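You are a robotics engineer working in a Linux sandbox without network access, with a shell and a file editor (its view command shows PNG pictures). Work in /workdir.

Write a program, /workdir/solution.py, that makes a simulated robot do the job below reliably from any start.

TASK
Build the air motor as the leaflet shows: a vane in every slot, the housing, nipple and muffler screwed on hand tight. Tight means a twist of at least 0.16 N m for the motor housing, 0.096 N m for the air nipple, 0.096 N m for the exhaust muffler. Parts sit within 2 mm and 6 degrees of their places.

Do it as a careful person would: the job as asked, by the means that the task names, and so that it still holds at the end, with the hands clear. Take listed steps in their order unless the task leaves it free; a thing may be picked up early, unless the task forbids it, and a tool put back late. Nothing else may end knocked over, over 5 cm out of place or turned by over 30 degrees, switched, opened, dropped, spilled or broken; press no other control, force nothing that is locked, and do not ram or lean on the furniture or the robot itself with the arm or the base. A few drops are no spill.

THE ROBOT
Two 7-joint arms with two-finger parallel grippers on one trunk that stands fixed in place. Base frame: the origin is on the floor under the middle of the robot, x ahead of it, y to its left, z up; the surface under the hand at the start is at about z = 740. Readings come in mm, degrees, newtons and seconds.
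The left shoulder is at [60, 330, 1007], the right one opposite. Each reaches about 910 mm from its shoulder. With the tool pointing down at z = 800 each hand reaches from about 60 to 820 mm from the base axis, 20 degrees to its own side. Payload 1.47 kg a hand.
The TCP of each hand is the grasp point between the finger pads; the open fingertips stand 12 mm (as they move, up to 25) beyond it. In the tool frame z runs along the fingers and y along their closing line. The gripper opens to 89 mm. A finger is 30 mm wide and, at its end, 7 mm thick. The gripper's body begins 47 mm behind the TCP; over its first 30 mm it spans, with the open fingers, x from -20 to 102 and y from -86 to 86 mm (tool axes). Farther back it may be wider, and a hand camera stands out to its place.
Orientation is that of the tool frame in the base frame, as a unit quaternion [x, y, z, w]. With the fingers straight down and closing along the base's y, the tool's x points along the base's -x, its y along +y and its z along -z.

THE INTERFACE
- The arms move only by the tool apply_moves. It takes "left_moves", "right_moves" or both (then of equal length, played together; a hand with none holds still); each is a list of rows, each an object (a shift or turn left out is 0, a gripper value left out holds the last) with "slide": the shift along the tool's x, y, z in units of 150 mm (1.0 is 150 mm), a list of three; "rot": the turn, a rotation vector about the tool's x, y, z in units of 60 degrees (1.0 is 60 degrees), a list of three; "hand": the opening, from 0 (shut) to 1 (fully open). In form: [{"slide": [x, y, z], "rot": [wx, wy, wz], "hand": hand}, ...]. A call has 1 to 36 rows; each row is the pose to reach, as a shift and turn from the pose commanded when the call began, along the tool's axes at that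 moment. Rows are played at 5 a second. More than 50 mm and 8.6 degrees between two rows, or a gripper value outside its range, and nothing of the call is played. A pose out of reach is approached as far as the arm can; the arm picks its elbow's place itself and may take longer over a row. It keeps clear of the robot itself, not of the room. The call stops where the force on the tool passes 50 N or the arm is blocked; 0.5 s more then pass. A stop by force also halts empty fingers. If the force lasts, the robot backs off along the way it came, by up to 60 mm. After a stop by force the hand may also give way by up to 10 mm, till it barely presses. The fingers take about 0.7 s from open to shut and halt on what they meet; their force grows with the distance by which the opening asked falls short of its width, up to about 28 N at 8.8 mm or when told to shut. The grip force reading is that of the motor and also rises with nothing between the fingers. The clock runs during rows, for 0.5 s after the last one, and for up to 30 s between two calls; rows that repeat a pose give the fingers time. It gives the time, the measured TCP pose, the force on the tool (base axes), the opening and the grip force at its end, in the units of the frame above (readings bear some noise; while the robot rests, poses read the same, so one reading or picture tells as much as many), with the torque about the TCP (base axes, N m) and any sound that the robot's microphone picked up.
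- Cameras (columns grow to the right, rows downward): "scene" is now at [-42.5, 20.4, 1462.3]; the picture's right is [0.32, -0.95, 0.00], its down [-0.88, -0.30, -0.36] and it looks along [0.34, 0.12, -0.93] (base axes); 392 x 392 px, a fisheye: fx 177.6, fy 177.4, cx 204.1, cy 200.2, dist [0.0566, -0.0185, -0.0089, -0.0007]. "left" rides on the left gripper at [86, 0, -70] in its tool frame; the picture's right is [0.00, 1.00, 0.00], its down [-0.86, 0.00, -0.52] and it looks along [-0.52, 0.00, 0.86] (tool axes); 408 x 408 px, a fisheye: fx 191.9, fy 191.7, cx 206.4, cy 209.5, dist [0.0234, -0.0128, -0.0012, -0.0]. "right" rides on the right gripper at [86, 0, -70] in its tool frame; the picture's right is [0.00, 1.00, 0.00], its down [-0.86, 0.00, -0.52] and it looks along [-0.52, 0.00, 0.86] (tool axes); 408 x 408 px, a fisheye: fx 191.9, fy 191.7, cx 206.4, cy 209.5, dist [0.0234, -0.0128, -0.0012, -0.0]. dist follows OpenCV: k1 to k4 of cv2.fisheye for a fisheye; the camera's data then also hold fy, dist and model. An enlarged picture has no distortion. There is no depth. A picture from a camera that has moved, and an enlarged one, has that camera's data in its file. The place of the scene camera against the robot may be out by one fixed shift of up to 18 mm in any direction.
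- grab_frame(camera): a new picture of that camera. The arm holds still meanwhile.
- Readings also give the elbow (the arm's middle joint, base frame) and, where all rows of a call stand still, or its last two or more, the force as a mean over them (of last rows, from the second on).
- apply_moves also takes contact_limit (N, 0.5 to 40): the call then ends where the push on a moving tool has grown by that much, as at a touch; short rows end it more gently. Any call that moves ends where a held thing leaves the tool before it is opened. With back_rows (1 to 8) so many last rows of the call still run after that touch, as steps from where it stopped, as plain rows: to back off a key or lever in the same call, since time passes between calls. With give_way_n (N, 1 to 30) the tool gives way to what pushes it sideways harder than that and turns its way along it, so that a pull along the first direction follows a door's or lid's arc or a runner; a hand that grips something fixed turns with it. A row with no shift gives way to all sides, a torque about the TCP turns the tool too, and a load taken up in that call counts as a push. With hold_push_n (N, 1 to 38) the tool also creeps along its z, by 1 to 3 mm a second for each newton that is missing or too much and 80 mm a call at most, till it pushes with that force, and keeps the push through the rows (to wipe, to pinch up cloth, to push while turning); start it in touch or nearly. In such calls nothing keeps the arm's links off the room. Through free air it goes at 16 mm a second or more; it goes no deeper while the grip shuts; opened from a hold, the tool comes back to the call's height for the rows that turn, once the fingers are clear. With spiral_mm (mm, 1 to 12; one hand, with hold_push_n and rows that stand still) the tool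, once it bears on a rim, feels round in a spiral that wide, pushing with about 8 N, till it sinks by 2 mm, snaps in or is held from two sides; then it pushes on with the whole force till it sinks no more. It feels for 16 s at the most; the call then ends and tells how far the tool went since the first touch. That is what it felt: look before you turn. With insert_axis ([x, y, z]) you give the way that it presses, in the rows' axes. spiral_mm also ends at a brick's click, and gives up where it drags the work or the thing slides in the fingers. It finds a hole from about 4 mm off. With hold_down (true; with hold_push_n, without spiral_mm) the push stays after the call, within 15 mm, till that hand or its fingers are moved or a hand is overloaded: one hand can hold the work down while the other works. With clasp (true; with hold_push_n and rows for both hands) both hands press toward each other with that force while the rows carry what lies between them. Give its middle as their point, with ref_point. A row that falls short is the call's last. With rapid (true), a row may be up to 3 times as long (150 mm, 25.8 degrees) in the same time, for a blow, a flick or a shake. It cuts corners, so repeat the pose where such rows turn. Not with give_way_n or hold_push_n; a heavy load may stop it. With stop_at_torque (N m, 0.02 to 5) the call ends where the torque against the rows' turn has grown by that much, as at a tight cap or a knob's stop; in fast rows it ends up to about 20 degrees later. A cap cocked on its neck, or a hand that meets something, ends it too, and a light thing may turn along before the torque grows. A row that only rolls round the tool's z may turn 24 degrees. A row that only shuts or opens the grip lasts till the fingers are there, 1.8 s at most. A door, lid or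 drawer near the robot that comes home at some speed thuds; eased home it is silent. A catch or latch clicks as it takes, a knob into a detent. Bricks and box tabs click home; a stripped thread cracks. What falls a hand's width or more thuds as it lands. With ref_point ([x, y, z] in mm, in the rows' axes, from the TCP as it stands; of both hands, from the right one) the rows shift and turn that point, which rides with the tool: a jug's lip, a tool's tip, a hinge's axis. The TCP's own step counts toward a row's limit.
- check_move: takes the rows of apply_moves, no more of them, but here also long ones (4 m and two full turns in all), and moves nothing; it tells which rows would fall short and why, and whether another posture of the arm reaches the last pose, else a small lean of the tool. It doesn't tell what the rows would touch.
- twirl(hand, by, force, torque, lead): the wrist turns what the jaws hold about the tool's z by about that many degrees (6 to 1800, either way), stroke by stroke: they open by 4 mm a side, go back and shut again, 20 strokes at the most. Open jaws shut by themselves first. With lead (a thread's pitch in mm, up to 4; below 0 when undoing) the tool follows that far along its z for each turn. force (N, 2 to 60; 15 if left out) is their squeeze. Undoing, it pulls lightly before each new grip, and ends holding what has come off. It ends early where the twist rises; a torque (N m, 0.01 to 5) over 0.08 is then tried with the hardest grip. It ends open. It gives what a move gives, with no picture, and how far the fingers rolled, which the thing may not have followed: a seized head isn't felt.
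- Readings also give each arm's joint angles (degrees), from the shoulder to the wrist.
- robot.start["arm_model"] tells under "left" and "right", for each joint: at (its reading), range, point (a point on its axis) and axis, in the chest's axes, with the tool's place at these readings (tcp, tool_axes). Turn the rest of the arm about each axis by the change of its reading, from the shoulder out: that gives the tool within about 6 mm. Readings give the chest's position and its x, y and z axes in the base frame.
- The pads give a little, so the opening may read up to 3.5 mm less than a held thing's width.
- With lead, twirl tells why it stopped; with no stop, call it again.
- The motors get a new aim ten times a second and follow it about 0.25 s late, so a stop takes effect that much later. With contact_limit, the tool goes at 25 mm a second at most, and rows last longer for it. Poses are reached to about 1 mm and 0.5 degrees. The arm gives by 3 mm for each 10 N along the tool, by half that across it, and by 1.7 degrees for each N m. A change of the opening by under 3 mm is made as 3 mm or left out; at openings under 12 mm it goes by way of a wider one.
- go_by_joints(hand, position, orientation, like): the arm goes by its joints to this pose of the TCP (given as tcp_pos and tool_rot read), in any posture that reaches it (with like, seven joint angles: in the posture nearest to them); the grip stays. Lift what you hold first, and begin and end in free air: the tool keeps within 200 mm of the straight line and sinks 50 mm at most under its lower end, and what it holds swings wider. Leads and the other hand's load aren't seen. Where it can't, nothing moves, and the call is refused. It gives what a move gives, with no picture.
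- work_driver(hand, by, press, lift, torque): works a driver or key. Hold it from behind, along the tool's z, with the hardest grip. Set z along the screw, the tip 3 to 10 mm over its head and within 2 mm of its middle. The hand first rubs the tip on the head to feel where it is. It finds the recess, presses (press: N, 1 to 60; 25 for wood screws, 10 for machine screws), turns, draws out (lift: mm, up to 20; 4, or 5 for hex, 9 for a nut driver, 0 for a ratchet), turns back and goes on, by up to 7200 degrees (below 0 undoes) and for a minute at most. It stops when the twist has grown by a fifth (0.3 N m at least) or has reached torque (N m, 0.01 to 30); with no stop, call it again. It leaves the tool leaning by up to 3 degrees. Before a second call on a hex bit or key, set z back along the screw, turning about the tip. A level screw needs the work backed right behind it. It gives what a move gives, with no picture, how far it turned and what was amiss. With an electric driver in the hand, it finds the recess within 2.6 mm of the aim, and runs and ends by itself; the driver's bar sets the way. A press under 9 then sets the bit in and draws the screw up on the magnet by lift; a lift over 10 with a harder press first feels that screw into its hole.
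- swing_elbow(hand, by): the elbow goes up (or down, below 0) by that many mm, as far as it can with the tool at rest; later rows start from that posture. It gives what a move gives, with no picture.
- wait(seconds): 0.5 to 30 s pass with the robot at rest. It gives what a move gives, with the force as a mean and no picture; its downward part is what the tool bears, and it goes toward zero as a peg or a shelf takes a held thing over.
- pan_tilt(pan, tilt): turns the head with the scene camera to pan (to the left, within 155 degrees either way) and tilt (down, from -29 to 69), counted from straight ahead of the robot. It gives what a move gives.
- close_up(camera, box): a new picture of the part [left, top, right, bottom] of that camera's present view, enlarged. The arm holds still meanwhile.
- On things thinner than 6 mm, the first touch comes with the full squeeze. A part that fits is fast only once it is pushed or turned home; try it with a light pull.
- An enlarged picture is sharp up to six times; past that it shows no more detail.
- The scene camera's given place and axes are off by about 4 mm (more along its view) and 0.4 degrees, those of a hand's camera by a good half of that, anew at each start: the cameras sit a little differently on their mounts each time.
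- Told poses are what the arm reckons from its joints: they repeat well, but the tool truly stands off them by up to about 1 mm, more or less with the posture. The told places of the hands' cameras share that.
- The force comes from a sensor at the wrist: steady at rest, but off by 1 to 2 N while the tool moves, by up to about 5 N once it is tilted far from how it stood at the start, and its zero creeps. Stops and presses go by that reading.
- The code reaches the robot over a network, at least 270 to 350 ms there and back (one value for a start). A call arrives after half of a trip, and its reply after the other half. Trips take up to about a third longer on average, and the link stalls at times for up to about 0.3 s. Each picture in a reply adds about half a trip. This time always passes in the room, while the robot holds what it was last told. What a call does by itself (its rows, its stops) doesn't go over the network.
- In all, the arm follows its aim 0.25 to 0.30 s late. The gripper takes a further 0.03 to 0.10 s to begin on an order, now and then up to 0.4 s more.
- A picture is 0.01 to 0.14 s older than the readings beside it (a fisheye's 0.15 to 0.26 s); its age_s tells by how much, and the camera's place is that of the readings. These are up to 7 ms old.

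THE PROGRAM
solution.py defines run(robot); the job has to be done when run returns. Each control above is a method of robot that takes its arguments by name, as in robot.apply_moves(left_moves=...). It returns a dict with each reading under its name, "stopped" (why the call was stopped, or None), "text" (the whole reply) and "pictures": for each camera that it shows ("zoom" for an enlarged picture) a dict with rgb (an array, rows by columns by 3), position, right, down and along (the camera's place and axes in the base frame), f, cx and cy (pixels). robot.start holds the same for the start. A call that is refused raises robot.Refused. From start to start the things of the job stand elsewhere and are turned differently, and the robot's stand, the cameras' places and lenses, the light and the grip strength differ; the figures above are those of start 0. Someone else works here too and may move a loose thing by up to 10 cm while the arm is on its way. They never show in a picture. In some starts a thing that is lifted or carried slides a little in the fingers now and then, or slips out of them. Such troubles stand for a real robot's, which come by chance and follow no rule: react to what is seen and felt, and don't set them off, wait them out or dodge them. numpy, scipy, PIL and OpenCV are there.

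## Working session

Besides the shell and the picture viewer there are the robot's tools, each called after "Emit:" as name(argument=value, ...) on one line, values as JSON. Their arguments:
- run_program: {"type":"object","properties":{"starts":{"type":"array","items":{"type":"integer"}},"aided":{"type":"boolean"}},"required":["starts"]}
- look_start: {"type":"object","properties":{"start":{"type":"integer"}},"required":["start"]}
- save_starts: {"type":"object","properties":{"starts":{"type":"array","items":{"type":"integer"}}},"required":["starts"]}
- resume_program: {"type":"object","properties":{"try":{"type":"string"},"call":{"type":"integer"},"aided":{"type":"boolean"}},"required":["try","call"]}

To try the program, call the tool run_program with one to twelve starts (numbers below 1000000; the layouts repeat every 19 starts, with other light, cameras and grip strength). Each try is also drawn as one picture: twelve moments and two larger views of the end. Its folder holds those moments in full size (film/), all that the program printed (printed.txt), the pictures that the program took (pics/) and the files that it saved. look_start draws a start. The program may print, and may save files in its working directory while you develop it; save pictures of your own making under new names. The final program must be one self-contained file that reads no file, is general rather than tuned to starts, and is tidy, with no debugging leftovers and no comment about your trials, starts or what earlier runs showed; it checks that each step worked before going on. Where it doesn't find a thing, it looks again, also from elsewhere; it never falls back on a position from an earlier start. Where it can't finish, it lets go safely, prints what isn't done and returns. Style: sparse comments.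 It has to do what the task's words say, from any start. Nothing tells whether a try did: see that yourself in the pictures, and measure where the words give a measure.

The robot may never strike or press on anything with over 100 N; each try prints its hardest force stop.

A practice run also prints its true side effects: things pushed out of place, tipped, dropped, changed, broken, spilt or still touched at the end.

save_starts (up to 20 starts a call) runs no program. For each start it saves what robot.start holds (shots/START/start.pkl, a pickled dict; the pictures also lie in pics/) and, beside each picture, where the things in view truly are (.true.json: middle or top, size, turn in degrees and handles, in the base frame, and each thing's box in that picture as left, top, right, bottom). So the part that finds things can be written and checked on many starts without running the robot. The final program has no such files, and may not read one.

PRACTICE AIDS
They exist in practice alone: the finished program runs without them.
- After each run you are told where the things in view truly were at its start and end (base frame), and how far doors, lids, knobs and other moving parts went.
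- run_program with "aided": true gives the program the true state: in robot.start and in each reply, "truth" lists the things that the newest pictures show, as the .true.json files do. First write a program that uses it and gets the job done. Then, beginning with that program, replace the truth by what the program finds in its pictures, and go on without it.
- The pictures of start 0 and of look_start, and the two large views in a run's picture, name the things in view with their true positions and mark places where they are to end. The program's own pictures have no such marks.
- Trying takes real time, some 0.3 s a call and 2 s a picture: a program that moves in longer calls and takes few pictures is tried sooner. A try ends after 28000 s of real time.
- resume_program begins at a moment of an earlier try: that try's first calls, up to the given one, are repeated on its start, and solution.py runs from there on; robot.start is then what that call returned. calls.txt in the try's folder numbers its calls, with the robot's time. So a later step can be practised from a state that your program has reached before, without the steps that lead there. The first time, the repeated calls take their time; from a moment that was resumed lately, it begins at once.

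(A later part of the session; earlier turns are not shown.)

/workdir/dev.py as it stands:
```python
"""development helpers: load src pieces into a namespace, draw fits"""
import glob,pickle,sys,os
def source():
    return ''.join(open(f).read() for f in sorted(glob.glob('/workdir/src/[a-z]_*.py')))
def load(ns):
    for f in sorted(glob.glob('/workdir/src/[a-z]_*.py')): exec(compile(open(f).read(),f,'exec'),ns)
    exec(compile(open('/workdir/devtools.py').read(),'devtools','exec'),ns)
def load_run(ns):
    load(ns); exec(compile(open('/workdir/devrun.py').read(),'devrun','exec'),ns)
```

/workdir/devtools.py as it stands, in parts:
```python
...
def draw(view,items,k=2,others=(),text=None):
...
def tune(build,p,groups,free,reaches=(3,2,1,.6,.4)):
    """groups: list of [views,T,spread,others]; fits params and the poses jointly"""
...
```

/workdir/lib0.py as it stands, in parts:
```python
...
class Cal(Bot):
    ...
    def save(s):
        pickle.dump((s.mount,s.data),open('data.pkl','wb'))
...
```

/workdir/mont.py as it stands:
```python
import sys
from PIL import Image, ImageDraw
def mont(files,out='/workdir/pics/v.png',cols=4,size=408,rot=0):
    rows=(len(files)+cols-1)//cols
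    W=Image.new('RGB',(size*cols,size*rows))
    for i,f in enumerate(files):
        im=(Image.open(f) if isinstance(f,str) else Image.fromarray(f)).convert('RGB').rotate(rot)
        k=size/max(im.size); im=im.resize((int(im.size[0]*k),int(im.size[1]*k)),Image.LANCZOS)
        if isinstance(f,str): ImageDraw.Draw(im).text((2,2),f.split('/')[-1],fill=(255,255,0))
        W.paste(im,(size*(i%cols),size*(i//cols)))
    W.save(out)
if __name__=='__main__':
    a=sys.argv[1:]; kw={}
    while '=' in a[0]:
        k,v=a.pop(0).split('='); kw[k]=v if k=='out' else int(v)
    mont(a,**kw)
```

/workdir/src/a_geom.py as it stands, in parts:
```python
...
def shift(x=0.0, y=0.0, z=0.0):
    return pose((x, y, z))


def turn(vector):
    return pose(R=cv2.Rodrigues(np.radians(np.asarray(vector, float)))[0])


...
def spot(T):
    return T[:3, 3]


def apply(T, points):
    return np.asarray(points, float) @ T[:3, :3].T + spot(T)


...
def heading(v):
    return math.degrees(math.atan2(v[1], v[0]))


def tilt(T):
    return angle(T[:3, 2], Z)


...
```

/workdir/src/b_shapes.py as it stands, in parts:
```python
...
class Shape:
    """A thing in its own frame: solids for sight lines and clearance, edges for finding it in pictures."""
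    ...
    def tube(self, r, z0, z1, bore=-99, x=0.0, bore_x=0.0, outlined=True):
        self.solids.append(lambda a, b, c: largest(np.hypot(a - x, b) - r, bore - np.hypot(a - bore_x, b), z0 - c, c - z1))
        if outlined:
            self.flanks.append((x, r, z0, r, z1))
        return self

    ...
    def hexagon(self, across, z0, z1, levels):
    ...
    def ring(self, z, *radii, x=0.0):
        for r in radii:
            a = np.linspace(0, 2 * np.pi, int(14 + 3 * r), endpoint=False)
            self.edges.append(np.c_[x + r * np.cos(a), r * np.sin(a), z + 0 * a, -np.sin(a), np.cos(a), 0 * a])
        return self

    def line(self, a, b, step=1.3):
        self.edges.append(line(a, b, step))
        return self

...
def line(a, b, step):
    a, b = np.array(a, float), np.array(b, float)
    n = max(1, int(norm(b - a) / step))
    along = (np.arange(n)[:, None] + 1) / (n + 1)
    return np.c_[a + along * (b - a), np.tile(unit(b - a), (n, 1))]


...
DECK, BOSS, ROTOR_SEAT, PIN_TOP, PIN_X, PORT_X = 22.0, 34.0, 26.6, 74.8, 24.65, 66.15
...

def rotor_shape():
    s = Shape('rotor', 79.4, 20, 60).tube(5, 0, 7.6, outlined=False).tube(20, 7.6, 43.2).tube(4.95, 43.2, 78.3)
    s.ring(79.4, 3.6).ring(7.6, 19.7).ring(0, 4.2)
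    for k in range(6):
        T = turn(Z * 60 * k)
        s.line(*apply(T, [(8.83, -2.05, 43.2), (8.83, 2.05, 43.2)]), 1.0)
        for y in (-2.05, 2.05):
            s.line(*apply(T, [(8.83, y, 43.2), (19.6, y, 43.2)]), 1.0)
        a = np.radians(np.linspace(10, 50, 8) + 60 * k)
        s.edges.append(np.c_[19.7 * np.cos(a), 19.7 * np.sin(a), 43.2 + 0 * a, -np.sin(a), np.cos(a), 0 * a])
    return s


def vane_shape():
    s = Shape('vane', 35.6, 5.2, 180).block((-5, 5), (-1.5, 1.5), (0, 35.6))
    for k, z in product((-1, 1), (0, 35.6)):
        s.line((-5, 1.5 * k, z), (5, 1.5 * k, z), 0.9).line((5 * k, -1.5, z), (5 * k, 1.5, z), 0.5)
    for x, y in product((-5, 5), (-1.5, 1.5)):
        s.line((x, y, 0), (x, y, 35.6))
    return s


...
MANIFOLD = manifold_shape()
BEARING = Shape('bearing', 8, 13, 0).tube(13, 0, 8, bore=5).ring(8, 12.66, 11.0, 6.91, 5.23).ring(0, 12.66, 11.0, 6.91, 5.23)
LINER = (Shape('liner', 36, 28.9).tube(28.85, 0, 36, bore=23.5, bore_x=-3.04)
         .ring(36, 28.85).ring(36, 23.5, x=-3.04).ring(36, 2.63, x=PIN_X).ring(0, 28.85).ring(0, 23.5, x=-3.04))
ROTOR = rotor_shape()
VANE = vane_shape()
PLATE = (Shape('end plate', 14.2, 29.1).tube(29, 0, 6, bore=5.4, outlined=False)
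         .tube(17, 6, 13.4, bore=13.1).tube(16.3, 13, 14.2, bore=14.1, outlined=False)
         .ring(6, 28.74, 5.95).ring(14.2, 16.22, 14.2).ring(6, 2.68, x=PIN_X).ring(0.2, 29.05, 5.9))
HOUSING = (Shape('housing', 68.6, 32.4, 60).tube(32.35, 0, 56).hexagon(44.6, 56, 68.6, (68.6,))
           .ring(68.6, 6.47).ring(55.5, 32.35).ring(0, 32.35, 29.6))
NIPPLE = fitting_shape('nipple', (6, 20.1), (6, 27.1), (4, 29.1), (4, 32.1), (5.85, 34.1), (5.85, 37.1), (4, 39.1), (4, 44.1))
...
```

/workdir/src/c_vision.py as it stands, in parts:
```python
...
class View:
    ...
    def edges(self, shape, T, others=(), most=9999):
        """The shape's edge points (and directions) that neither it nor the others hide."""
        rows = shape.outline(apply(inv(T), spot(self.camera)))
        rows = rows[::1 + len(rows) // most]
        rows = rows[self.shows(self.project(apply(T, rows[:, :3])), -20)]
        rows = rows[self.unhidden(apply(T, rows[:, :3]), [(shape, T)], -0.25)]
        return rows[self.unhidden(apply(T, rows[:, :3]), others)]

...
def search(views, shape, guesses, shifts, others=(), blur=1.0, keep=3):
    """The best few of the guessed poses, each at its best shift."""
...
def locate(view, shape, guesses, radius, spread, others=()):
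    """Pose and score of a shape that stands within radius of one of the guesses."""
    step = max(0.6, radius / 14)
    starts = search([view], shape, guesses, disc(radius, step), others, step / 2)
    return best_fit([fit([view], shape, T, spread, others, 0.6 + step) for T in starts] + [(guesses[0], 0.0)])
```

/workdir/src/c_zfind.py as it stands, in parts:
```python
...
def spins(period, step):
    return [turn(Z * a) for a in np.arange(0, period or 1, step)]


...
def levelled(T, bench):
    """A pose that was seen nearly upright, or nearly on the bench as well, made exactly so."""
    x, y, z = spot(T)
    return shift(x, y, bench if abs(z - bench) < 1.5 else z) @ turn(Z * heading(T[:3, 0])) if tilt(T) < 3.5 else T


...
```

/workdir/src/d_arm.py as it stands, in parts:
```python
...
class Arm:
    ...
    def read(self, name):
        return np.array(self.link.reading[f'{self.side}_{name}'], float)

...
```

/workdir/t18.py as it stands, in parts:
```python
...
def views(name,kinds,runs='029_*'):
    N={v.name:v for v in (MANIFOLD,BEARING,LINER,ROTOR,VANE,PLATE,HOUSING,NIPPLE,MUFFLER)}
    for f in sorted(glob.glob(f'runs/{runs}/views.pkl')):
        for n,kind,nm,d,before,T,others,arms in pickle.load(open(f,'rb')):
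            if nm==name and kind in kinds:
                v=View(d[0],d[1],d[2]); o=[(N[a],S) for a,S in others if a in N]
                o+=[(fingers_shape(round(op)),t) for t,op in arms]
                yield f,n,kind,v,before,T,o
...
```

```bash
cd /workdir && cat > seats.py <<'E'
import sys,re,glob,collections,numpy as np
D=collections.defaultdict(list)
for pat in sys.argv[1:]:
  for f in sorted(glob.glob(f'runs/{pat}*/log.txt')):
    for l in open(f):
        m=re.search(r'SEAT (.*) (\S+) (\S+)$',l)
        if m and m[2]!='None': D[m[1],m[3]].append(float(m[2])-float(m[3]))
for k,v in D.items(): print(k,len(v),np.round(np.percentile(v,[0,10,50,90,100]),1), np.round(v,1) if len(v)<25 else '')
E
python3 seats.py 029 028 027 026; cat t18.py
```

```text
('bearing', '26.0') 12 [-0.1  0.2  0.9  1.1  2.6] [ 0.9  0.7  0.3  0.9  0.8  1.  -0.1  2.6  1.1  0.5  0.2  1.1]
('liner', '34.0') 10 [0.1 0.2 0.4 0.7 0.8] [0.4 0.7 0.4 0.8 0.4 0.6 0.4 0.2 0.1 0.4]
('rotor', '26.6') 10 [0.  0.2 0.8 1.5 1.6] [1.6 0.5 1.2 1.1 1.3 0.3 0.2 0.2 0.  1.5]
('vane', '7.6') 57 [-0.6 -0.4  0.7  2.   2.3] 
('end plate', '70.0') 8 [0.6 1.2 1.6 2.4 2.4] [1.5 1.9 1.4 1.8 1.5 2.3 2.4 0.6]
('bearing', '76.0') 12 [0.4 0.5 1.4 6.2 7. ] [1.2 0.5 0.7 0.4 1.8 0.8 1.8 1.6 7.  6.7 1.7 0.5]
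('housing', '27.3') 6 [-0.1  0.   0.5  1.7  2.1] [ 0.3  0.1 -0.1  0.7  1.3  2.1]
('housing', '22.6') 6 [-0.1  0.1  0.3  1.   1.5] [ 0.3 -0.1  0.2  0.2  0.4  1.5]
('nipple', '17.7') 6 [-0.1 -0.1 -0.1  0.2  0.2] [-0.1 -0.1  0.1  0.2 -0.1 -0.1]
('nipple', '13.8') 6 [-0.4 -0.3  0.1  0.2  0.3] [-0.4  0.   0.1  0.3 -0.2  0.1]
('muffler', '17.7') 6 [-0.1 -0.   0.   0.2  0.2] [-0.  -0.1  0.1 -0.   0.2  0.2]
('muffler', '13.8') 6 [-0.2  0.1  0.8  1.1  1.2] [-0.2  0.8  1.   0.3  0.8  1.2]
import dev; dev.load(globals())
import glob
def views(name,kinds,runs='029_*'):
    N={v.name:v for v in (MANIFOLD,BEARING,LINER,ROTOR,VANE,PLATE,HOUSING,NIPPLE,MUFFLER)}
    for f in sorted(glob.glob(f'runs/{runs}/views.pkl')):
        for n,kind,nm,d,before,T,others,arms in pickle.load(open(f,'rb')):
            if nm==name and kind in kinds:
                v=View(d[0],d[1],d[2]); o=[(N[a],S) for a,S in others if a in N]
                o+=[(fingers_shape(round(op)),t) for t,op in arms]
                yield f,n,kind,v,before,T,o
if __name__=='__main__':
    G=[]
    for f,n,kind,v,before,T,o in views('end plate',('see',)):
        if before[2,3]>800: G.append([[v],before,(1,1,0.2,.2,.2,3),o])
        elif norm(spot(T)-spot(before))<4: G.append([[v],T,(3,3,0.4,.2,.2,3),o])
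    print(len(G))
    def build(p): return (Shape('end plate', 14.2, 28.9).tube(28.8, 0, 6, bore=5.4, outlined=False)
         .tube(17, 6, 13.4, bore=13.1).tube(16.2, 13, 14.2, bore=14, outlined=False)
         .ring(p['z1'], p['r1']).ring(6,p['r2']).ring(p['z3'], p['r3'], p['r4']).ring(6, 2.68, x=PIN_X).ring(p['z0'], p['r0']).ring(0,5.9))
    tune(build,dict(z1=6,r1=28.52,r2=5.9,z3=14.2,r3=16.13,r4=14.09,z0=0,r0=28.6),G,['r1','r2','z3','r3','r4','r0','z0'],(1,.6,.4))
    for g in G: print(show(g[1]))
```

```bash
cd /workdir && cat > t20.py <<'E'
from t18 import *
G=[];H=[];last=None
for f,n,kind,v,before,T,o in views('bearing',('see','held')):
    if kind=='held':
        if (f,'held')!=last: H.append([[v],before,(2,2,0.15,.3,.3,1),o[-2:]]); print(f,n)
    elif abs(before[2,3]-740)<1 or abs(before[2,3]-764)<1: G.append([[v],T,(3,3,0.1,.2,.2,1),o])
    last=(f,kind)
print(len(G),len(H))
def build(p): return Shape('bearing', 8, 13, 0).tube(p['R'], 0.3, 7.7, bore=5).ring(p['z1'], p['r1']).ring(p['z2'],p['r2'],p['r3']).ring(8,p['r4']).ring(p['z0'],p['r0'])
p=dict(R=13,z1=8,r1=12.66,z2=8,r2=11,r3=6.91,r4=5.23,z0=0,r0=12.66)
for g in (G,H,G+H): tune(build,p,g,['r1','r2','r3','r4','r0','z0','z2','R'],(1,.6,.4))
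ims=[draw(g[0][0],[(BEARING,g[1])],2,g[3]) for g in G[:3]+H[:3]]
ims=[cv2.resize(i,(600,600)) for i in ims]
Image.fromarray(np.vstack([np.hstack(ims[:3]),np.hstack(ims[3:])])).save('pics/v.png')
E
python3 t20.py | tail -5
```

```text
runs/029_start48/views.pkl 383
19 19
{'R': 12.57, 'z1': 8.0, 'r1': 12.7, 'z2': 7.97, 'r2': 11.04, 'r3': 6.93, 'r4': 5.25, 'z0': 0.26, 'r0': 13.01}
{'R': 13.05, 'z1': 8.0, 'r1': 12.72, 'z2': 8.0, 'r2': 11.06, 'r3': 6.93, 'r4': 5.26, 'z0': 0.21, 'r0': 13.02}
{'R': 12.59, 'z1': 8.0, 'r1': 12.71, 'z2': 7.99, 'r2': 11.04, 'r3': 6.92, 'r4': 5.26, 'z0': 0.2, 'r0': 13.0}
```

View /workdir/pics/v.png

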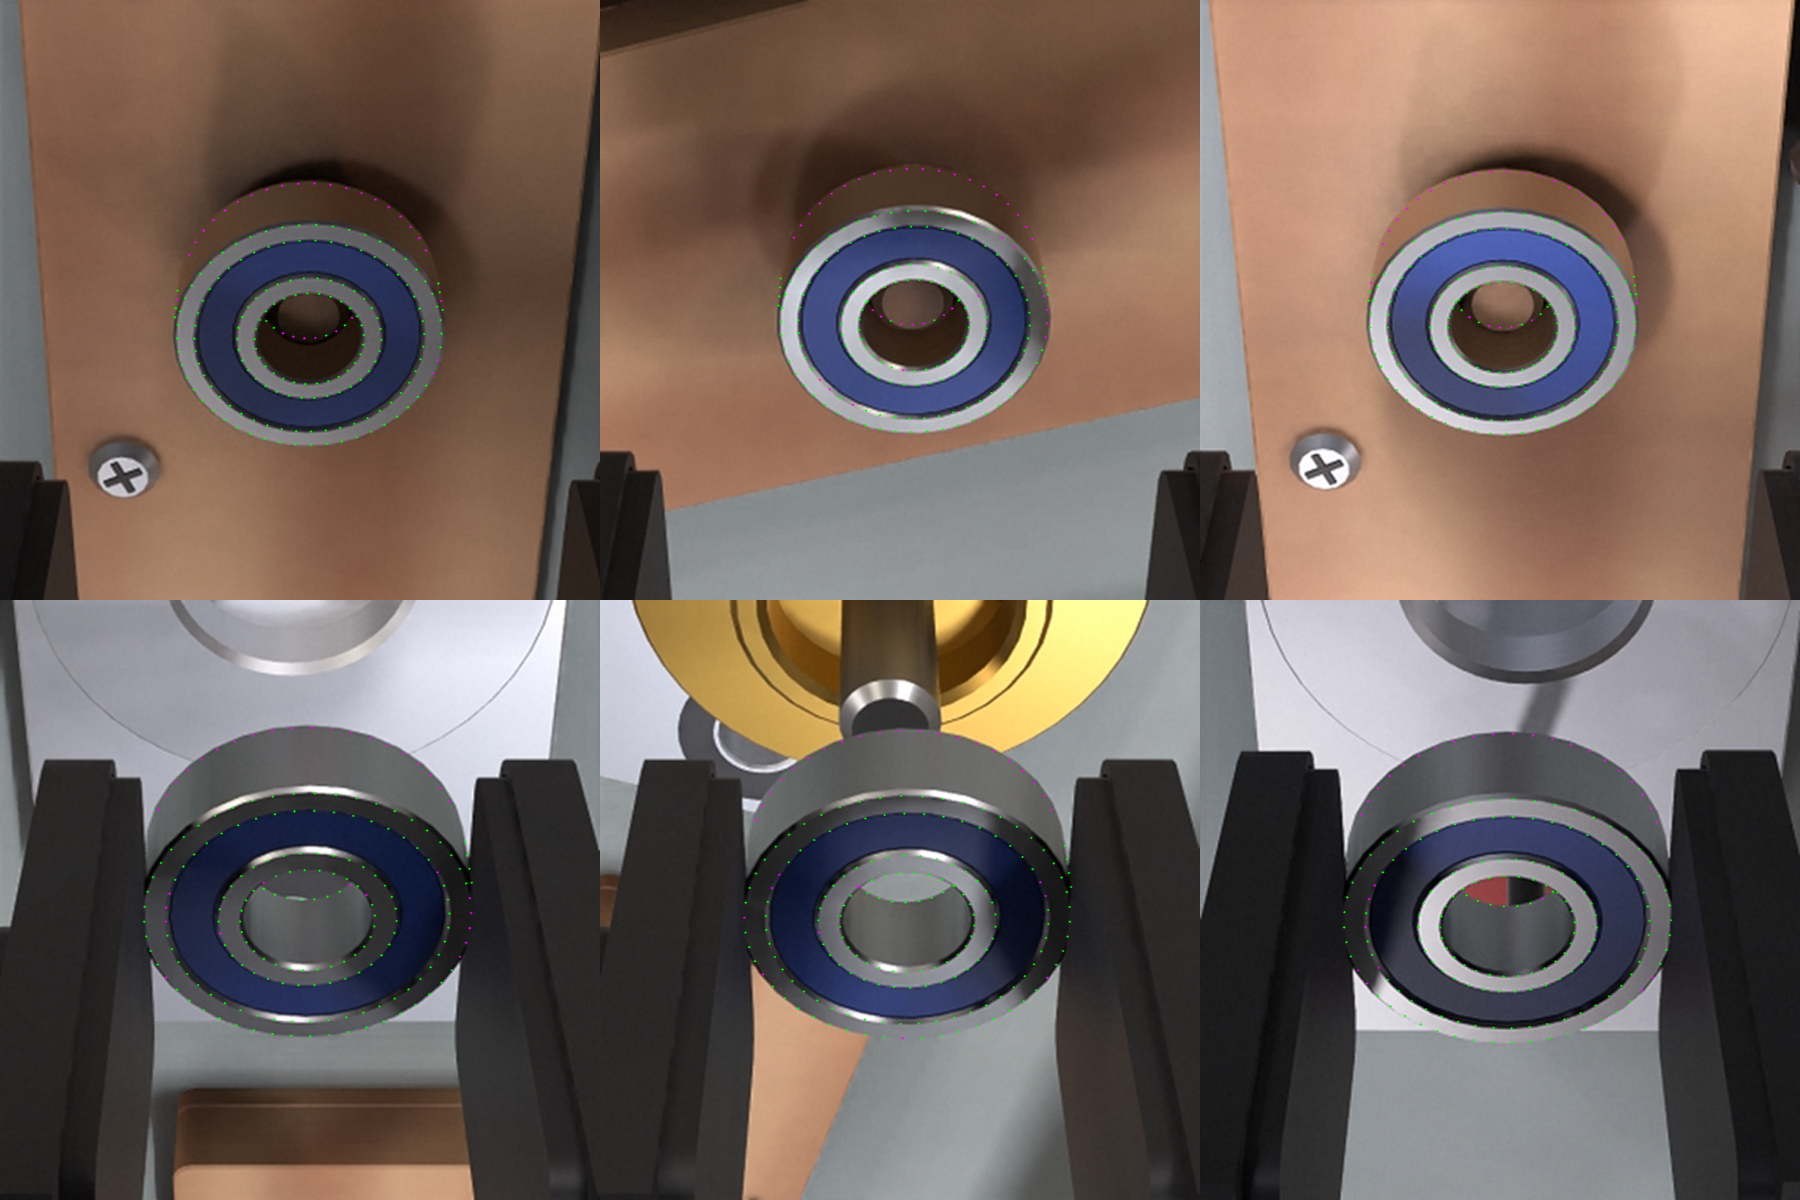

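```bash
cd /workdir && python3 - <<'E'
import re
p='src/b_shapes.py'; s=open(p).read()
s=s.replace("BEARING = Shape('bearing', 8, 13, 0).tube(13, 0, 8, bore=5).ring(8, 12.66, 11.0, 6.91, 5.23).ring(0, 12.66, 11.0, 6.91, 5.23)",
"BEARING = (Shape('bearing', 8, 13, 0).tube(13, 0, 8, bore=5)\n           .ring(8, 12.71, 11.04, 6.92, 5.26).ring(0.23, 13).ring(0, 11.04, 6.92, 5.26))")
open(p,'w').write(s)
E
cat > t21.py <<'E'
from t18 import *
def groups(name,seats):
    G=[];last=None
    for f,n,kind,v,before,T,o in views(name,('see','held')):
        if kind=='held':
            if (f,'held')!=last: G.append([[v],before,(2,2,0.3,.5,.5,3),o[-2:]])
        elif abs(T[2,3]-740)<1.5 and tilt(T)<2: G.append([[v],levelled(T,740),(3,3,0.1,.2,.2,3),o])
        else:
            for z in seats:
                if -1<T[2,3]-740-z<2.6 and len(G)<60: G.append([[v],levelled(T,740+z) if abs(T[2,3]-740-z)<1.5 else shift(*spot(T)[:2],740+z)@turn(Z*heading(T[:3,0])),(3,3,0.15,.2,.2,3),o])
        last=(f,kind)
    print(name,len(G)); return G
which=sys.argv[1]
if which=='liner':
    G=groups('liner',[34])
    def build(p): return (Shape('liner', 36, 28.9).tube(p['R'], 0, 36, bore=23.5, bore_x=-3.04)
         .ring(p['z1'], p['r1']).ring(p['z2'], p['r2'], x=p['x']).ring(36, p['r3'], x=PIN_X).ring(p['z0'], p['r0']).ring(0, 23.5, x=-3.04))
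    p=dict(R=28.85,z1=36,r1=28.85,z2=36,r2=23.5,x=-3.04,r3=2.63,z0=0,r0=28.85); S=LINER
if which=='housing':
    G=groups('housing',[27.3,22.6])
    def build(p): return (Shape('housing', 68.6, 32.4, 60).tube(p['R'], 0, 56).hexagon(p['a'], 56, 68.6, (p['h'],))
           .ring(p['z2'], p['r2']).ring(p['z1'], p['r1']).ring(p['z0'], p['r0']).ring(0,29.6))
    p=dict(R=32.35,a=44.6,h=68.6,z2=68.6,r2=6.47,z1=55.5,r1=32.35,z0=0,r0=32.35); S=HOUSING
if which=='plate':
    G=groups('end plate',[70])
    def build(p): return (Shape('end plate', 14.2, 29.1).tube(29, 0, 6, bore=5.4, outlined=False)
         .tube(p['R'], 6, 13.4, bore=13.1).tube(16.3, 13, 14.2, bore=14.1, outlined=False)
         .ring(p['z1'], p['r1']).ring(6,p['r2']).ring(p['z3'], p['r3'], p['r4']).ring(6, 2.68, x=PIN_X).ring(p['z0'], p['r0']).ring(0.2,5.9))
    p=dict(R=17,z1=6,r1=28.74,r2=5.95,z3=14.2,r3=16.22,r4=14.2,z0=0.2,r0=29.05); S=PLATE
if which=='rotor':
    G=groups('rotor',[26.6])
    def build(p):
        s = Shape('rotor', 79.4, 20, 60).tube(5, 0, 7.6, outlined=False).tube(p['R'], 7.6, 43.2).tube(p['rs'], 43.2, 78.3)
        s.ring(p['zt'], p['rt']).ring(p['z0'], p['r0']).ring(0, 4.2)
        for k in range(6):
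            T = turn(Z * 60 * k)
            s.line(*apply(T, [(p['ri'], -2.05, p['z']), (p['ri'], 2.05, p['z'])]), 1.0)
            for y in (-p['w'], p['w']):
                s.line(*apply(T, [(8.83, y, p['z']), (19.6, y, p['z'])]), 1.0)
            a = np.radians(np.linspace(10, 50, 8) + 60 * k)
            s.edges.append(np.c_[p['r1'] * np.cos(a), p['r1'] * np.sin(a), p['z'] + 0 * a, -np.sin(a), np.cos(a), 0 * a])
        return s
    p=dict(R=20,rs=4.95,zt=79.4,rt=3.6,z0=7.6,r0=19.7,ri=8.83,z=43.2,w=2.05,r1=19.7); S=ROTOR
print(p); p=tune(build,p,G,list(p),(1,.6,.4))
S=build(p); pick=G[:6]
ims=[cv2.resize(draw(g[0][0],[(S,g[1])],2,g[3]),(450,450)) for g in pick]
Image.fromarray(np.hstack(ims[:4])).save(f'pics/{which}.png')
E
(python3 t21.py liner; python3 t21.py rotor) > /tmp/a.txt 2>&1 & (python3 t21.py housing; python3 t21.py plate) > /tmp/b.txt 2>&1; wait; cat /tmp/a.txt /tmp/b.txt; python3 -c "
from PIL import Image; import numpy as np
Image.fromarray(np.vstack([np.array(Image.open(f'/workdir/pics/{w}.png')) for w in ('liner','rotor','housing','plate')])).save('/workdir/pics/v.png')"
```

```text
Traceback (most recent call last):
  File "/workdir/t21.py", line 13, in <module>
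    which=sys.argv[1]
          ^^^
NameError: name 'sys' is not defined. Did you forget to import 'sys'?
Traceback (most recent call last):
  File "/workdir/t21.py", line 13, in <module>
    which=sys.argv[1]
          ^^^
NameError: name 'sys' is not defined. Did you forget to import 'sys'?
Traceback (most recent call last):
  File "/workdir/t21.py", line 13, in <module>
    which=sys.argv[1]
          ^^^
NameError: name 'sys' is not defined. Did you forget to import 'sys'?
Traceback (most recent call last):
  File "/workdir/t21.py", line 13, in <module>
    which=sys.argv[1]
          ^^^
NameError: name 'sys' is not defined. Did you forget to import 'sys'?Traceback (most recent call last):
  File "<string>", line 3, in <module>
    Image.fromarray(np.vstack([np.array(Image.open(f'/workdir/pics/{w}.png')) for w in ('liner','rotor','housing','plate')])).save('/workdir/pics/v.png')
                                        ~~~~~~~~~~^^^^^^^^^^^^^^^^^^^^^^^^^^
    fp = builtins.open(filename, "rb")
FileNotFoundError: [Errno 2] No such file or directory: '/workdir/pics/liner.png'
```

View /workdir/pics/v.png

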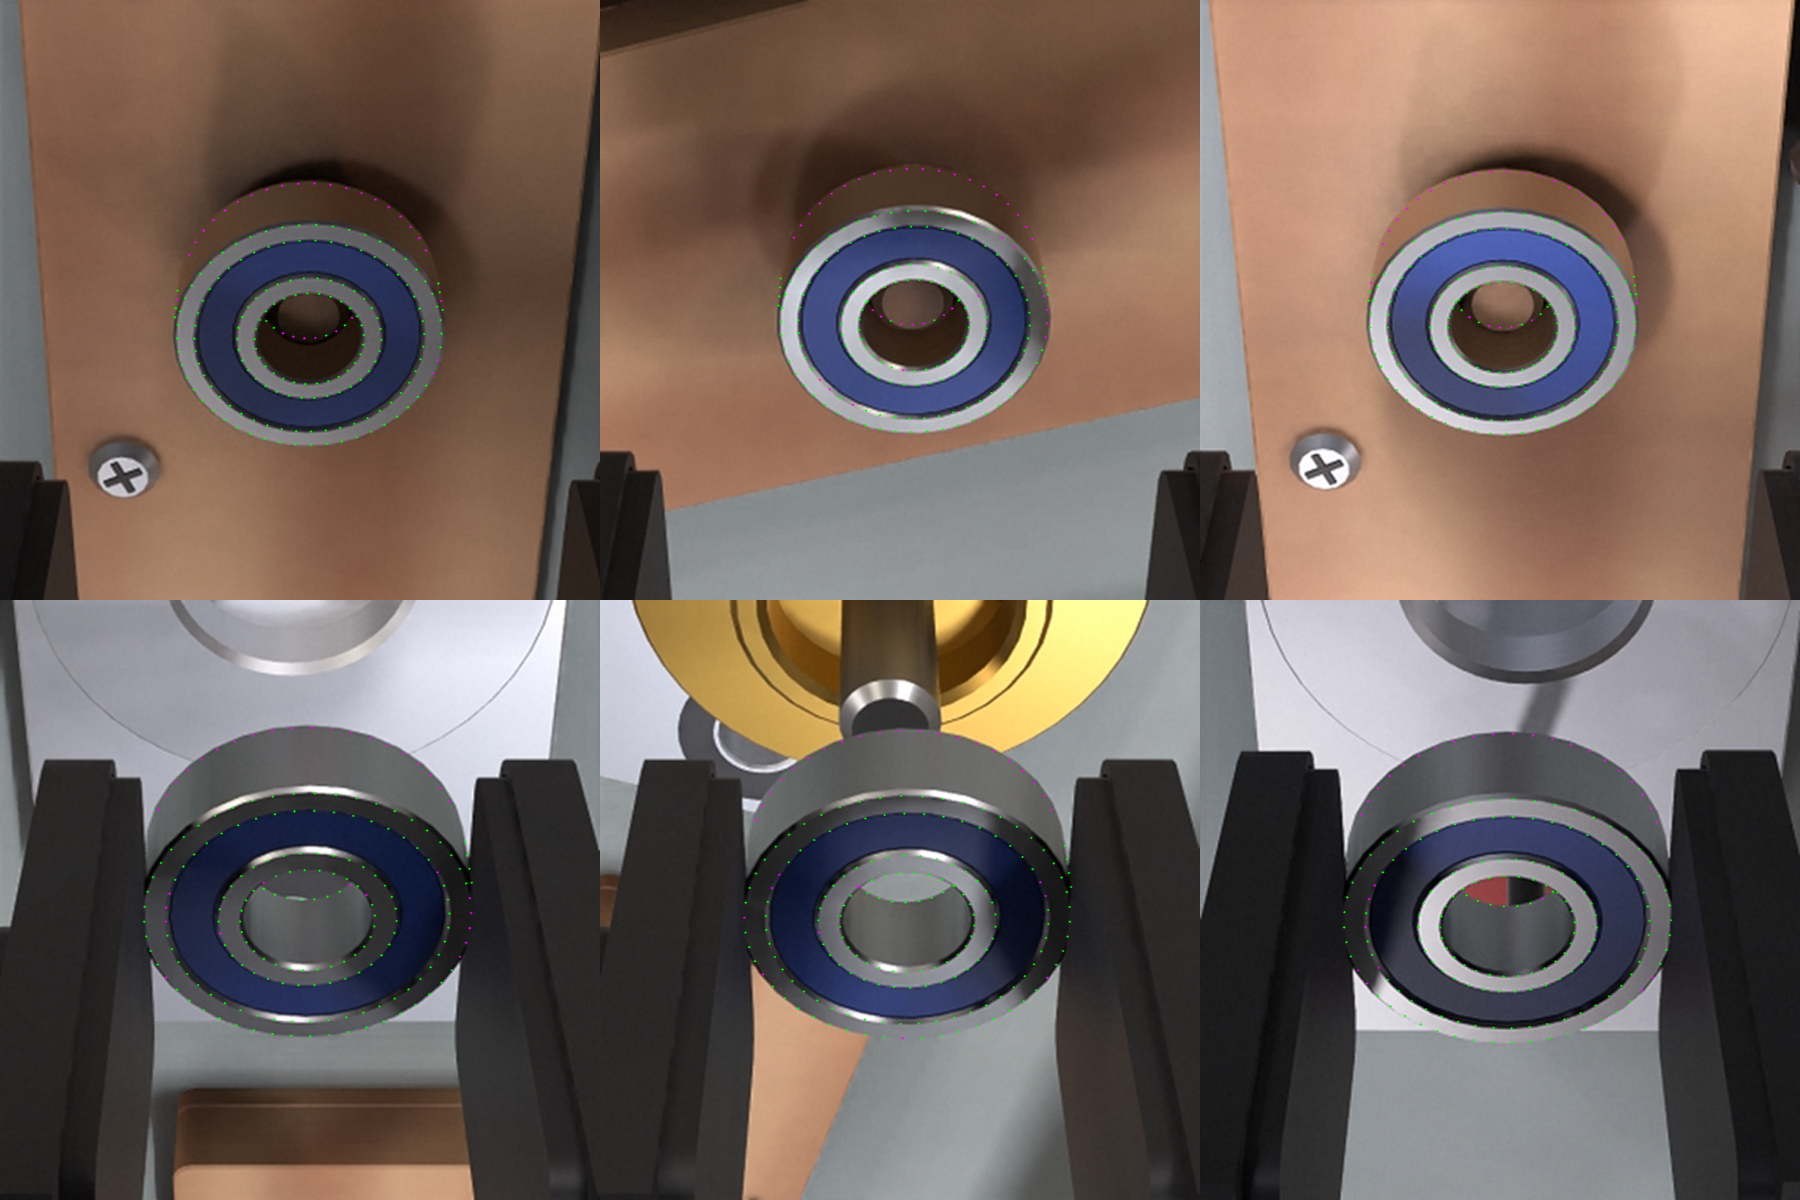

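```bash
cd /workdir && sed -i '1i import sys' t21.py && ( (python3 t21.py liner; python3 t21.py rotor) > /tmp/a.txt 2>&1 & (python3 t21.py housing; python3 t21.py plate) > /tmp/b.txt 2>&1; wait ); cat /tmp/a.txt /tmp/b.txt
```

```text
liner 24
{'R': 28.85, 'z1': 36, 'r1': 28.85, 'z2': 36, 'r2': 23.5, 'x': -3.04, 'r3': 2.63, 'z0': 0, 'r0': 28.85}
{'R': 29.05, 'z1': 35.84, 'r1': 29.05, 'z2': 35.62, 'r2': 23.42, 'x': -3.06, 'r3': 2.69, 'z0': 0.14, 'r0': 29.06}
rotor 69
{'R': 20, 'rs': 4.95, 'zt': 79.4, 'rt': 3.6, 'z0': 7.6, 'r0': 19.7, 'ri': 8.83, 'z': 43.2, 'w': 2.05, 'r1': 19.7}
{'R': 19.96, 'rs': 4.82, 'zt': 79.55, 'rt': 3.61, 'z0': 7.8, 'r0': 19.95, 'ri': 8.99, 'z': 43.03, 'w': 1.84, 'r1': 19.93}
housing 20
{'R': 32.35, 'a': 44.6, 'h': 68.6, 'z2': 68.6, 'r2': 6.47, 'z1': 55.5, 'r1': 32.35, 'z0': 0, 'r0': 32.35}
{'R': 32.35, 'a': 44.43, 'h': 69.27, 'z2': 69.3, 'r2': 6.49, 'z1': 56.77, 'r1': 32.39, 'z0': 1.01, 'r0': 32.34}
end plate 22
{'R': 17, 'z1': 6, 'r1': 28.74, 'r2': 5.95, 'z3': 14.2, 'r3': 16.22, 'r4': 14.2, 'z0': 0.2, 'r0': 29.05}
{'R': 17.02, 'z1': 5.71, 'r1': 29.07, 'r2': 5.9, 'z3': 14.31, 'r3': 16.21, 'r4': 14.18, 'z0': 0.38, 'r0': 29.04}
```

```bash
cd /workdir && python3 - <<'E'
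p='src/b_shapes.py'; s=open(p).read()
a=s.index("LINER = ("); b=s.index("ROTOR = rotor")
s=s[:a]+"""LINER = (Shape('liner', 36, 29.1).tube(29.05, 0, 36, bore=23.4, bore_x=-3.06).ring(36, 2.69, x=PIN_X)
         .ring(35.84, 29.05).ring(35.62, 23.42, x=-3.06).ring(0.16, 29.05).ring(0.38, 23.42, x=-3.06))
"""+s[b:]
s=s.replace(".ring(6, 28.74, 5.95).ring(14.2, 16.22, 14.2).ring(6, 2.68, x=PIN_X).ring(0.2, 29.05, 5.9))",".ring(5.71, 29.07).ring(6, 5.9).ring(14.3, 16.21, 14.18).ring(6, 2.68, x=PIN_X).ring(0.35, 29.05, 5.9))")
s=s.replace("""HOUSING = (Shape('housing', 68.6, 32.4, 60).tube(32.35, 0, 56).hexagon(44.6, 56, 68.6, (68.6,))
           .ring(68.6, 6.47).ring(55.5, 32.35).ring(0, 32.35, 29.6))""","""HOUSING = (Shape('housing', 69.3, 32.4, 60).tube(32.35, 0, 56.8).hexagon(44.45, 56.8, 69.3, (69.3,))
           .ring(69.3, 6.49).ring(56.8, 32.39).ring(1, 32.35).ring(0, 29.6))""")
a=s.index("def rotor_shape"); b=s.index("def vane_shape")
s=s[:a]+"""def rotor_shape():
    s = Shape('rotor', 79.5, 20, 60).tube(5, 0, 7.6, outlined=False).tube(20, 7.6, 43.1).tube(4.9, 43.1, 78.3)
    s.ring(79.5, 3.6).ring(7.8, 19.95).ring(0, 4.2)
    for k in range(6):
        T = turn(Z * 60 * k)
        s.line(*apply(T, [(9, -1.85, 43.05), (9, 1.85, 43.05)]), 0.9)
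        for y in (-1.85, 1.85):
            s.line(*apply(T, [(9, y, 43.05), (19.6, y, 43.05)]), 1.0)
        a = np.radians(np.linspace(10, 50, 8) + 60 * k)
        s.edges.append(np.c_[19.93 * np.cos(a), 19.93 * np.sin(a), 43.05 + 0 * a, -np.sin(a), np.cos(a), 0 * a])
    return s


"""+s[b:]
open(p,'w').write(s)
E
cat > t22.py <<'E'
from t18 import *
for S,seats in ((BEARING,(26,76)),(LINER,(34,)),(ROTOR,(26.6,)),(PLATE,(70,)),(HOUSING,(27.3,22.6))):
    out=[];old=[];sc=[];osc=[]
    for f,n,kind,v,before,T,o in views(S.name,('see',)):
        z=before[2,3]-740
        if any(abs(z-s)<1.2 for s in seats) and (S is not ROTOR or abs(T[2,3]-before[2,3])>0.05 or len(out)%3==2):
            if len(out)>24: break
            turns = spins(60, 7.5) if S.period == 60 else [np.eye(4)]
            N,s=locate(v,S,[before@shift(z=dz)@R for dz in (0,2,4.5,7) for R in turns],1,(.3,.3,2,1.5,1.5,5),o)
            out.append(N[2,3]-before[2,3]); old.append(T[2,3]-before[2,3]); sc.append(s)
    print(S.name,'\n new',np.round(out,1),'\n old',np.round(old,1),'\n sc',np.round(sc,2))
E
python3 t22.py
```

```text
bearing 
 new [ 0.8  0.4 -0.2  0.5  0.2  0.8  0.6  0.8  0.3  0.   1.7  1.7  0.6  1.7  0.8  2.4  2.5  0.2  6.8  5.4] 
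 old [ 0.9  1.2  0.7  0.5  0.3  0.9  0.7  0.8  0.4  1.   1.8  0.8 -0.1  1.8  1.6  2.5  2.6  1.1  6.9  6.7] 
 sc [0.82 0.92 0.89 0.91 0.83 0.85 0.88 0.91 0.91 0.87 0.88 0.87 0.87 0.88 0.87 0.5  0.87 0.91 0.87 0.87]
liner 
 new [-0.  -0.2 -0.2 -0.2  0.3  0.  -0.1  0. ] 
 old [0.4 0.7 0.4 0.8 0.4 0.6 0.4 0.2] 
 sc [0.8  0.77 0.81 0.8  0.89 0.81 0.77 0.81]
rotor 
 new [ 0.2  1.3 -0.4  0.2  0.9 -0.6  0.1  0.8 -0.1 -0.1  1.  -0.1] 
 old [ 1.6  0.5  0.   1.3  1.1 -0.   1.3  0.3  0.   0.2  0.2  0. ] 
 sc [0.91 0.91 0.97 0.87 0.9  0.97 0.92 0.91 0.98 0.92 0.9  0.98]
end plate 
 new [0.2 0.2 0.4 0.3 0.1 0.3 0.8] 
 old [1.5 1.9 1.4 1.8 1.5 2.4 2.4] 
 sc [0.78 0.9  0.91 0.94 0.93 0.88 0.88]
housing 
 new [-0.3  0.2 -0.3 -0.2 -0.4 -0.1 -0.4  0.  -0.   0.1] 
 old [ 0.3  0.3  0.1 -0.1 -0.1  0.2  0.7  0.3  1.3  0.4] 
 sc [0.83 0.85 0.81 0.84 0.77 0.76 0.83 0.8  0.83 0.87]
```

```bash
cd /workdir && awk '/===== 3 /{f=1} /===== 4 /{f=0} f' runs/029_start48/log.txt | grep -v "see manifold\|STATE" | head -48 | cut -c1-150; echo; grep -n "does not go in" -B42 -A8 runs/029_start44/log.txt | grep "plan\|held\|lower\|TROUB\|see vane\|grip\|see rotor" | cut -c1-150
```

```text
[134 243s] ===== 3 rotor
[134 243s] plan rotor left [605.44 -232.75 812.55] h-126.7 z(26.2,0.2) [669.57 129.66 845.16] h-135.2 z(0.1,-0.1)
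[138 256s] see rotor 0.85 [642.00 -232.94 742.09] h-72.4 z(-25.9,0.7) d [ 0.39 -0.49 -0.22] r [-0.8  0.4 -0.4]
[140 259s] down off [-1.2  -0.57 27.24] [ 0.1  0.2 -0.1] F [-2.3 -0.5  0.4] stopped in row 5 (left hand): the force on the tool changed by as much as 
[140 259s] TROUBLE the fingers came down on something
[142 262s] plan rotor left [606.34 -232.03 812.58] h-127.1 z(25.9,-0.7) [669.57 129.66 845.16] h-135.2 z(0.1,-0.1)
[145 266s] see rotor 0.84 [641.11 -233.30 741.85] h-71.7 z(-25.5,0.7) d [-0.9  -0.36 -0.24] r [-0.3  0.4  0.6]
[147 270s] down off [-0.21 -0.33 28.42] [0.  0.1 0.2] F [-2.  -0.7  1.1] stopped in row 5 (left hand): the force on the tool changed by as much as was
[147 270s] TROUBLE the fingers came down on something
[149 272s] plan rotor left [605.98 -232.38 812.61] h-126.5 z(25.5,-0.7) [669.57 129.66 845.16] h-135.2 z(0.1,-0.1)
[152 277s] see rotor 0.83 [641.19 -233.02 741.84] h-71.5 z(-25.4,0.7) d [ 0.09  0.28 -0.01] r [-0.1  0.1  0.1]
[154 280s] down off [-0.65  0.4  27.35] [ 0.2  0.2 -0.1] F [-2.  -0.3  0.6] stopped in row 4 (left hand): the force on the tool changed by as much as 
[154 280s] TROUBLE the fingers came down on something
[156 283s] plan rotor left [606.23 -232.01 812.68] h-126.4 z(25.4,-0.7) [669.57 129.66 845.16] h-135.2 z(0.1,-0.1)
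[159 287s] see rotor 0.84 [641.27 -233.38 741.81] h-71.5 z(-25.3,0.7) d [ 0.08 -0.36 -0.03] r [-0.  0. -0.]
[161 291s] down off [-0.81  0.25 27.34] [-0.  -0.1 -0.1] F [-2.1 -0.4  0.4] stopped in row 5 (left hand): the force on the tool changed by as much as 
[161 291s] TROUBLE the fingers came down on something
[163 293s] plan rotor left [606.32 -232.35 812.66] h-126.4 z(25.3,-0.7) [669.57 129.66 845.16] h-135.2 z(0.1,-0.1)
[166 298s] see rotor 0.83 [640.68 -233.59 741.68] h-71.1 z(-25.1,0.6) d [-0.59 -0.21 -0.13] r [-0.1  0.2  0.4]
[168 301s] down off [-2.08 -1.69 26.8 ] [0.1 0.  0.2] F [-0.9 -1.1  0.4] stopped in row 5 (left hand): the force on the tool changed by as much as was
[168 301s] TROUBLE the fingers came down on something
[170 304s] plan rotor left [606.02 -232.72 812.67] h-126.1 z(25.1,-0.6) [669.57 129.66 845.16] h-135.2 z(0.1,-0.1)
[173 308s] see rotor 0.84 [640.00 -234.35 741.52] h-68.2 z(-24.6,0.7) d [-0.69 -0.76 -0.16] r [-1.3  0.6  2.6]
[175 311s] down off [-0.   -0.33 27.81] [ 0.1  0.2 -0.1] F [-2.  -0.7  0.4] stopped in row 4 (left hand): the force on the tool changed by as much as 
[175 311s] TROUBLE the fingers came down on something
[177 314s] plan rotor left [606.06 -233.38 812.86] h-53.9 z(24.6,-0.7) [669.57 129.66 845.16] h-45.2 z(0.1,-0.1)
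[180 322s] see rotor 0.90 [640.37 -234.49 741.70] h-68.0 z(-25.2,0.5) d [ 0.37 -0.14  0.18] r [ 0.  -0.7  0.3]
[182 327s] down off [-0.31  0.14  0.46] [-0.  -0.1  0. ] F [-1.  -0.9  0.6] 
[183 328s] grip off [-0.71 -0.16  0.26] [-0.1  0.1  0. ] F [-1.9 -1.6  0.5] 9.5 
[188 343s] TROUBLE the left arm fell short of its aim
[191 348s] slid 0.74 0.75
[191 348s] held rotor 0.74 [670.04 128.86 820.72] h-164.4 z(-1.2,-0.7) d [-0.78 -0.1   0.05] r [-0.  -1.2 -0.8]
[192 348s] align off [-1.16 -0.15 -0.89] [ 0.8 -1.   0.7] F [ 0.4 -0.2 -2.4] 0.99 
[194 351s] slid 0.73 0.74
[194 351s] held rotor 0.73 [669.38 127.34 806.25] h-164.5 z(-0.3,-0.1) d [-0.08 -0.03  0.05] r [ 0.  -0.  -0.4]
[195 351s] align off [-0.8  -0.84 -0.71] [ 0.2 -0.1  0.5] F [ 0.5 -0.4 -2.4] 0.83 
[196 357s] lower off [-0.02  0.25  2.29] [ 0.2 -0.1 -0.1] F [1.1 0.2 1.6] 26.89 
[200 362s] see rotor 0.87 [669.91 129.82 766.72] h-166.0 z(-0.0,0.1) d [ 0.4   0.08 26.83] r [ 0.   0.2 -0.9]
[200 362s] SEAT rotor 26.83 26.6

156-[208 375s] held vane 0.61 [578.66 42.80 820.64] h61.6 z(-0.2,-0.4) d [-0.21  0.03  0.04] r [ 0.   0.4 -0.1]
158-[210 375s] see rotor 0.78 [571.45 30.05 766.69] h61.2 z(-0.1,-0.1) d [-0.06 -1.05 26.6 ] r [-0.   0.   0.1]
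160-[211 379s] lower off [ 0.2  -0.17 22.97] [-0.1 -0.2 -0.1] F [0.2 0.1 0.6] 43.07 stopped in row 9 (left hand): the force on the tool changed by as 
162-[214 381s] see rotor 0.83 [571.41 30.47 766.92] h60.9 z(-0.2,-0.1) d [ 0.36 -0.92 26.6 ] r [ 0.   0.  -0.2]
164-[215 384s] lower off [ 0.23  0.58 22.74] [0.1 0.4 0.2] F [ 0.4 -0.3  0.9] 42.85 stopped in row 8 (left hand): the force on the tool changed by as 
166-[218 386s] see rotor 0.75 [571.67 30.02 766.77] h60.9 z(-0.2,-0.1) d [-0.01 -0.93 26.6 ] r [0. 0. 0.]
168-[219 390s] lower off [ 0.22 -0.36 22.77] [-0.2 -0.3  0.1] F [ 0.2 -0.3  0.9] 42.88 stopped in row 8 (left hand): the force on the tool changed by 
170-[222 391s] see rotor 0.81 [571.36 30.14 767.04] h60.9 z(-0.2,-0.1) d [ 0.3  -0.99 26.59] r [ 0.  0. -0.]
172-[223 395s] lower off [ 0.38 -0.14 22.4 ] [ 0.   0.4 -0.3] F [ 0.1 -0.3  0.4] 42.52 stopped in row 8 (left hand): the force on the tool changed by 
174-[226 396s] see rotor 0.78 [571.41 30.23 766.83] h61.0 z(-0.3,-0.1) d [ 0.09 -0.83 26.6 ] r [ 0. -0.  0.]
176-[227 400s] lower off [-0.08 -0.1  22.41] [ 0.3 -0.1  0.1] F [ 0.7 -0.4  0.7] 42.46 stopped in row 8 (left hand): the force on the tool changed by 
178-[230 401s] see rotor 0.77 [571.38 29.90 766.71] h61.0 z(-0.3,-0.1) d [-0.03 -1.02 26.59] r [0.  0.  0.1]
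180-[231 405s] lower off [ 0.19  0.08 22.41] [-0.2 -0.2  0. ] F [ 0.1 -0.6  0.4] 42.53 stopped in row 8 (left hand): the force on the tool changed by 
182-[234 406s] see rotor 0.74 [571.55 29.89 766.84] h61.0 z(-0.3,-0.1) d [ 0.08 -0.97 26.59] r [-0.  0. -0.]
184-[235 410s] lower off [-0.55  0.48 22.47] [ 0.3 -0.1  0. ] F [ 0.6 -0.4  0.5] 42.52 stopped in row 8 (left hand): the force on the tool changed by 
186-[238 411s] see rotor 0.75 [571.61 30.23 766.88] h61.2 z(-0.3,-0.1) d [ 0.13 -1.18 26.59] r [0.  0.  0.1]
188-[239 415s] lower off [ 0.4  -0.54 21.84] [-0.3 -0.1 -0.2] F [ 0.5 -0.3  0.4] 41.97 stopped in row 8 (left hand): the force on the tool changed by 
190-[242 416s] see rotor 0.77 [571.56 30.25 767.19] h57.9 z(-0.4,-0.1) d [ 0.38 -1.07 26.59] r [ 0.   0.  -3.3]
193-[245 419s] see rotor 0.80 [571.64 30.49 767.01] h57.9 z(-0.4,-0.1) d [ 0.56 -1.2  26.59] r [ 0. -0.  0.]
195-[246 423s] lower off [ 0.   -0.15 21.98] [-0.2  0.1  0.1] F [0.4 0.1 0.7] 42.12 stopped in row 8 (left hand): the force on the tool changed by as 
196-[248 429s] held vane 0.59 [379.92 -29.74 774.17] h-100.4 z(0.0,0.1) d [-0.56 -0.08 -0.03] r [-0.   0.3 -0.6]
197-[250 435s] lower off [ 0.62 -0.02  3.  ] [-0.   0.1 -0.3] F [ 0.3 -0.2  0.4] -1.02 stopped in row 13 (left hand): the force on the tool changed by
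198:[252 438s] TROUBLE the vane does not go in
203-[270 494s] plan vane left [383.83 -23.46 792.14] h77.1 z(-0.0,-0.0) [583.52 49.99 836.37] h57.9 z(0.4,0.1)
204-[274 520s] see vane 0.92 [381.45 -32.83 740.01] h77.3 z(-0.0,0.0) d [-0.36 -0.6   0.01] r [-0.  -0.   0.3]
206-[277 526s] grip off [-0.22 -0.26 -0.05] [0.2 0.1 0.2] F [ 0.3 -0.3  0.5] 2.8 
```

```bash
cd /workdir && r=runs/029_start44; grep -n "does not go in" -B58 runs/029_start44/log.txt | head -18 | cut -c1-150; python3 mont.py cols=3 size=500 $r/o208.jpg $r/o210.jpg $r/o222.jpg $r/o234.jpg $r/o242.jpg $r/o248.jpg
```

```text
140-[191 347s] see vane 0.61 [578.30 17.55 775.14] h-56.1 z(-0.2,-0.3) d [ -7.61 -13.34   8.8 ] r [ 0.2 -0.2  3.4]
141-[191 347s] SEAT vane 8.8 7.6
142-[191 347s] ===== 8 vane 5
143-[191 347s] STATE 
144-[191 347s] plan vane left [469.78 219.85 796.03] h0.2 z(-0.0,-0.0) [581.80 50.86 840.62] h60.5 z(0.1,0.1)
145-[194 354s] see vane 0.86 [460.21 220.54 743.90] h0.3 z(-0.2,0.2) d [ -0.57 -53.27   3.91] r [-0.2 -0.2  0.1]
146-[196 358s] down off [-0.34 -0.07 -0.45] [ 0. -0.  0.] F [ 0.2 -0.6 -0.1] 
147-[197 360s] grip off [-0.24 -0.07 -0.25] [ 0.  -0.1  0. ] F [ 0.5 -0.4  0.2] 2.8 
148-[200 366s] held vane 0.58 [578.08 43.25 836.14] h60.4 z(0.4,0.1) d [-0.12  0.47  0.13] r [ 0.1 -0.1 -0.1]
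149-[201 366s] see manifold 0.90 [570.61 29.90 740.04] h90.1 z(-0.1,-0.0) d [ 0.41 -0.15  0.3 ] r [-0.  -0.1 -0.1]
150-[202 366s] see rotor 0.84 [570.97 29.49 766.64] h59.8 z(-0.1,-0.1) d [-0.4  -0.41 26.6 ] r [ 0.   0.  -0.6]
151-[202 366s] align off [ 0.16  1.34 -0.58] [-0.2  0.4  0.6] F [ 0.6 -0.3  0.3] 1.14 
152-[204 370s] see manifold 0.88 [570.82 29.79 740.07] h90.1 z(-0.1,-0.1) d [ 0.21 -0.12  0.03] r [ 0.  -0.   0.1]
153-[205 370s] see rotor 0.82 [571.56 30.10 766.67] h61.0 z(-0.1,-0.1) d [ 0.34 -0.8  26.6 ] r [ 0.  -0.   1.2]
154-[205 370s] align off [ 0.53 -1.13 -0.22] [ 0.   0.1 -1.1] F [0.2 0.  0.2] 1.07 
155-[206 374s] lower off [ 0.11  0.17 22.98] [ 0.   0.1 -0.1] F [ 0.4 -0.3  0.7] 43.08 stopped in row 8 (left hand): the force on the tool changed by 
156-[208 375s] held vane 0.61 [578.66 42.80 820.64] h61.6 z(-0.2,-0.4) d [-0.21  0.03  0.04] r [ 0.   0.4 -0.1]
157-[209 375s] see manifold 0.89 [570.47 30.14 740.09] h90.2 z(-0.1,-0.1) d [-0.35  0.36  0.02] r [ 0. -0.  0.]
```

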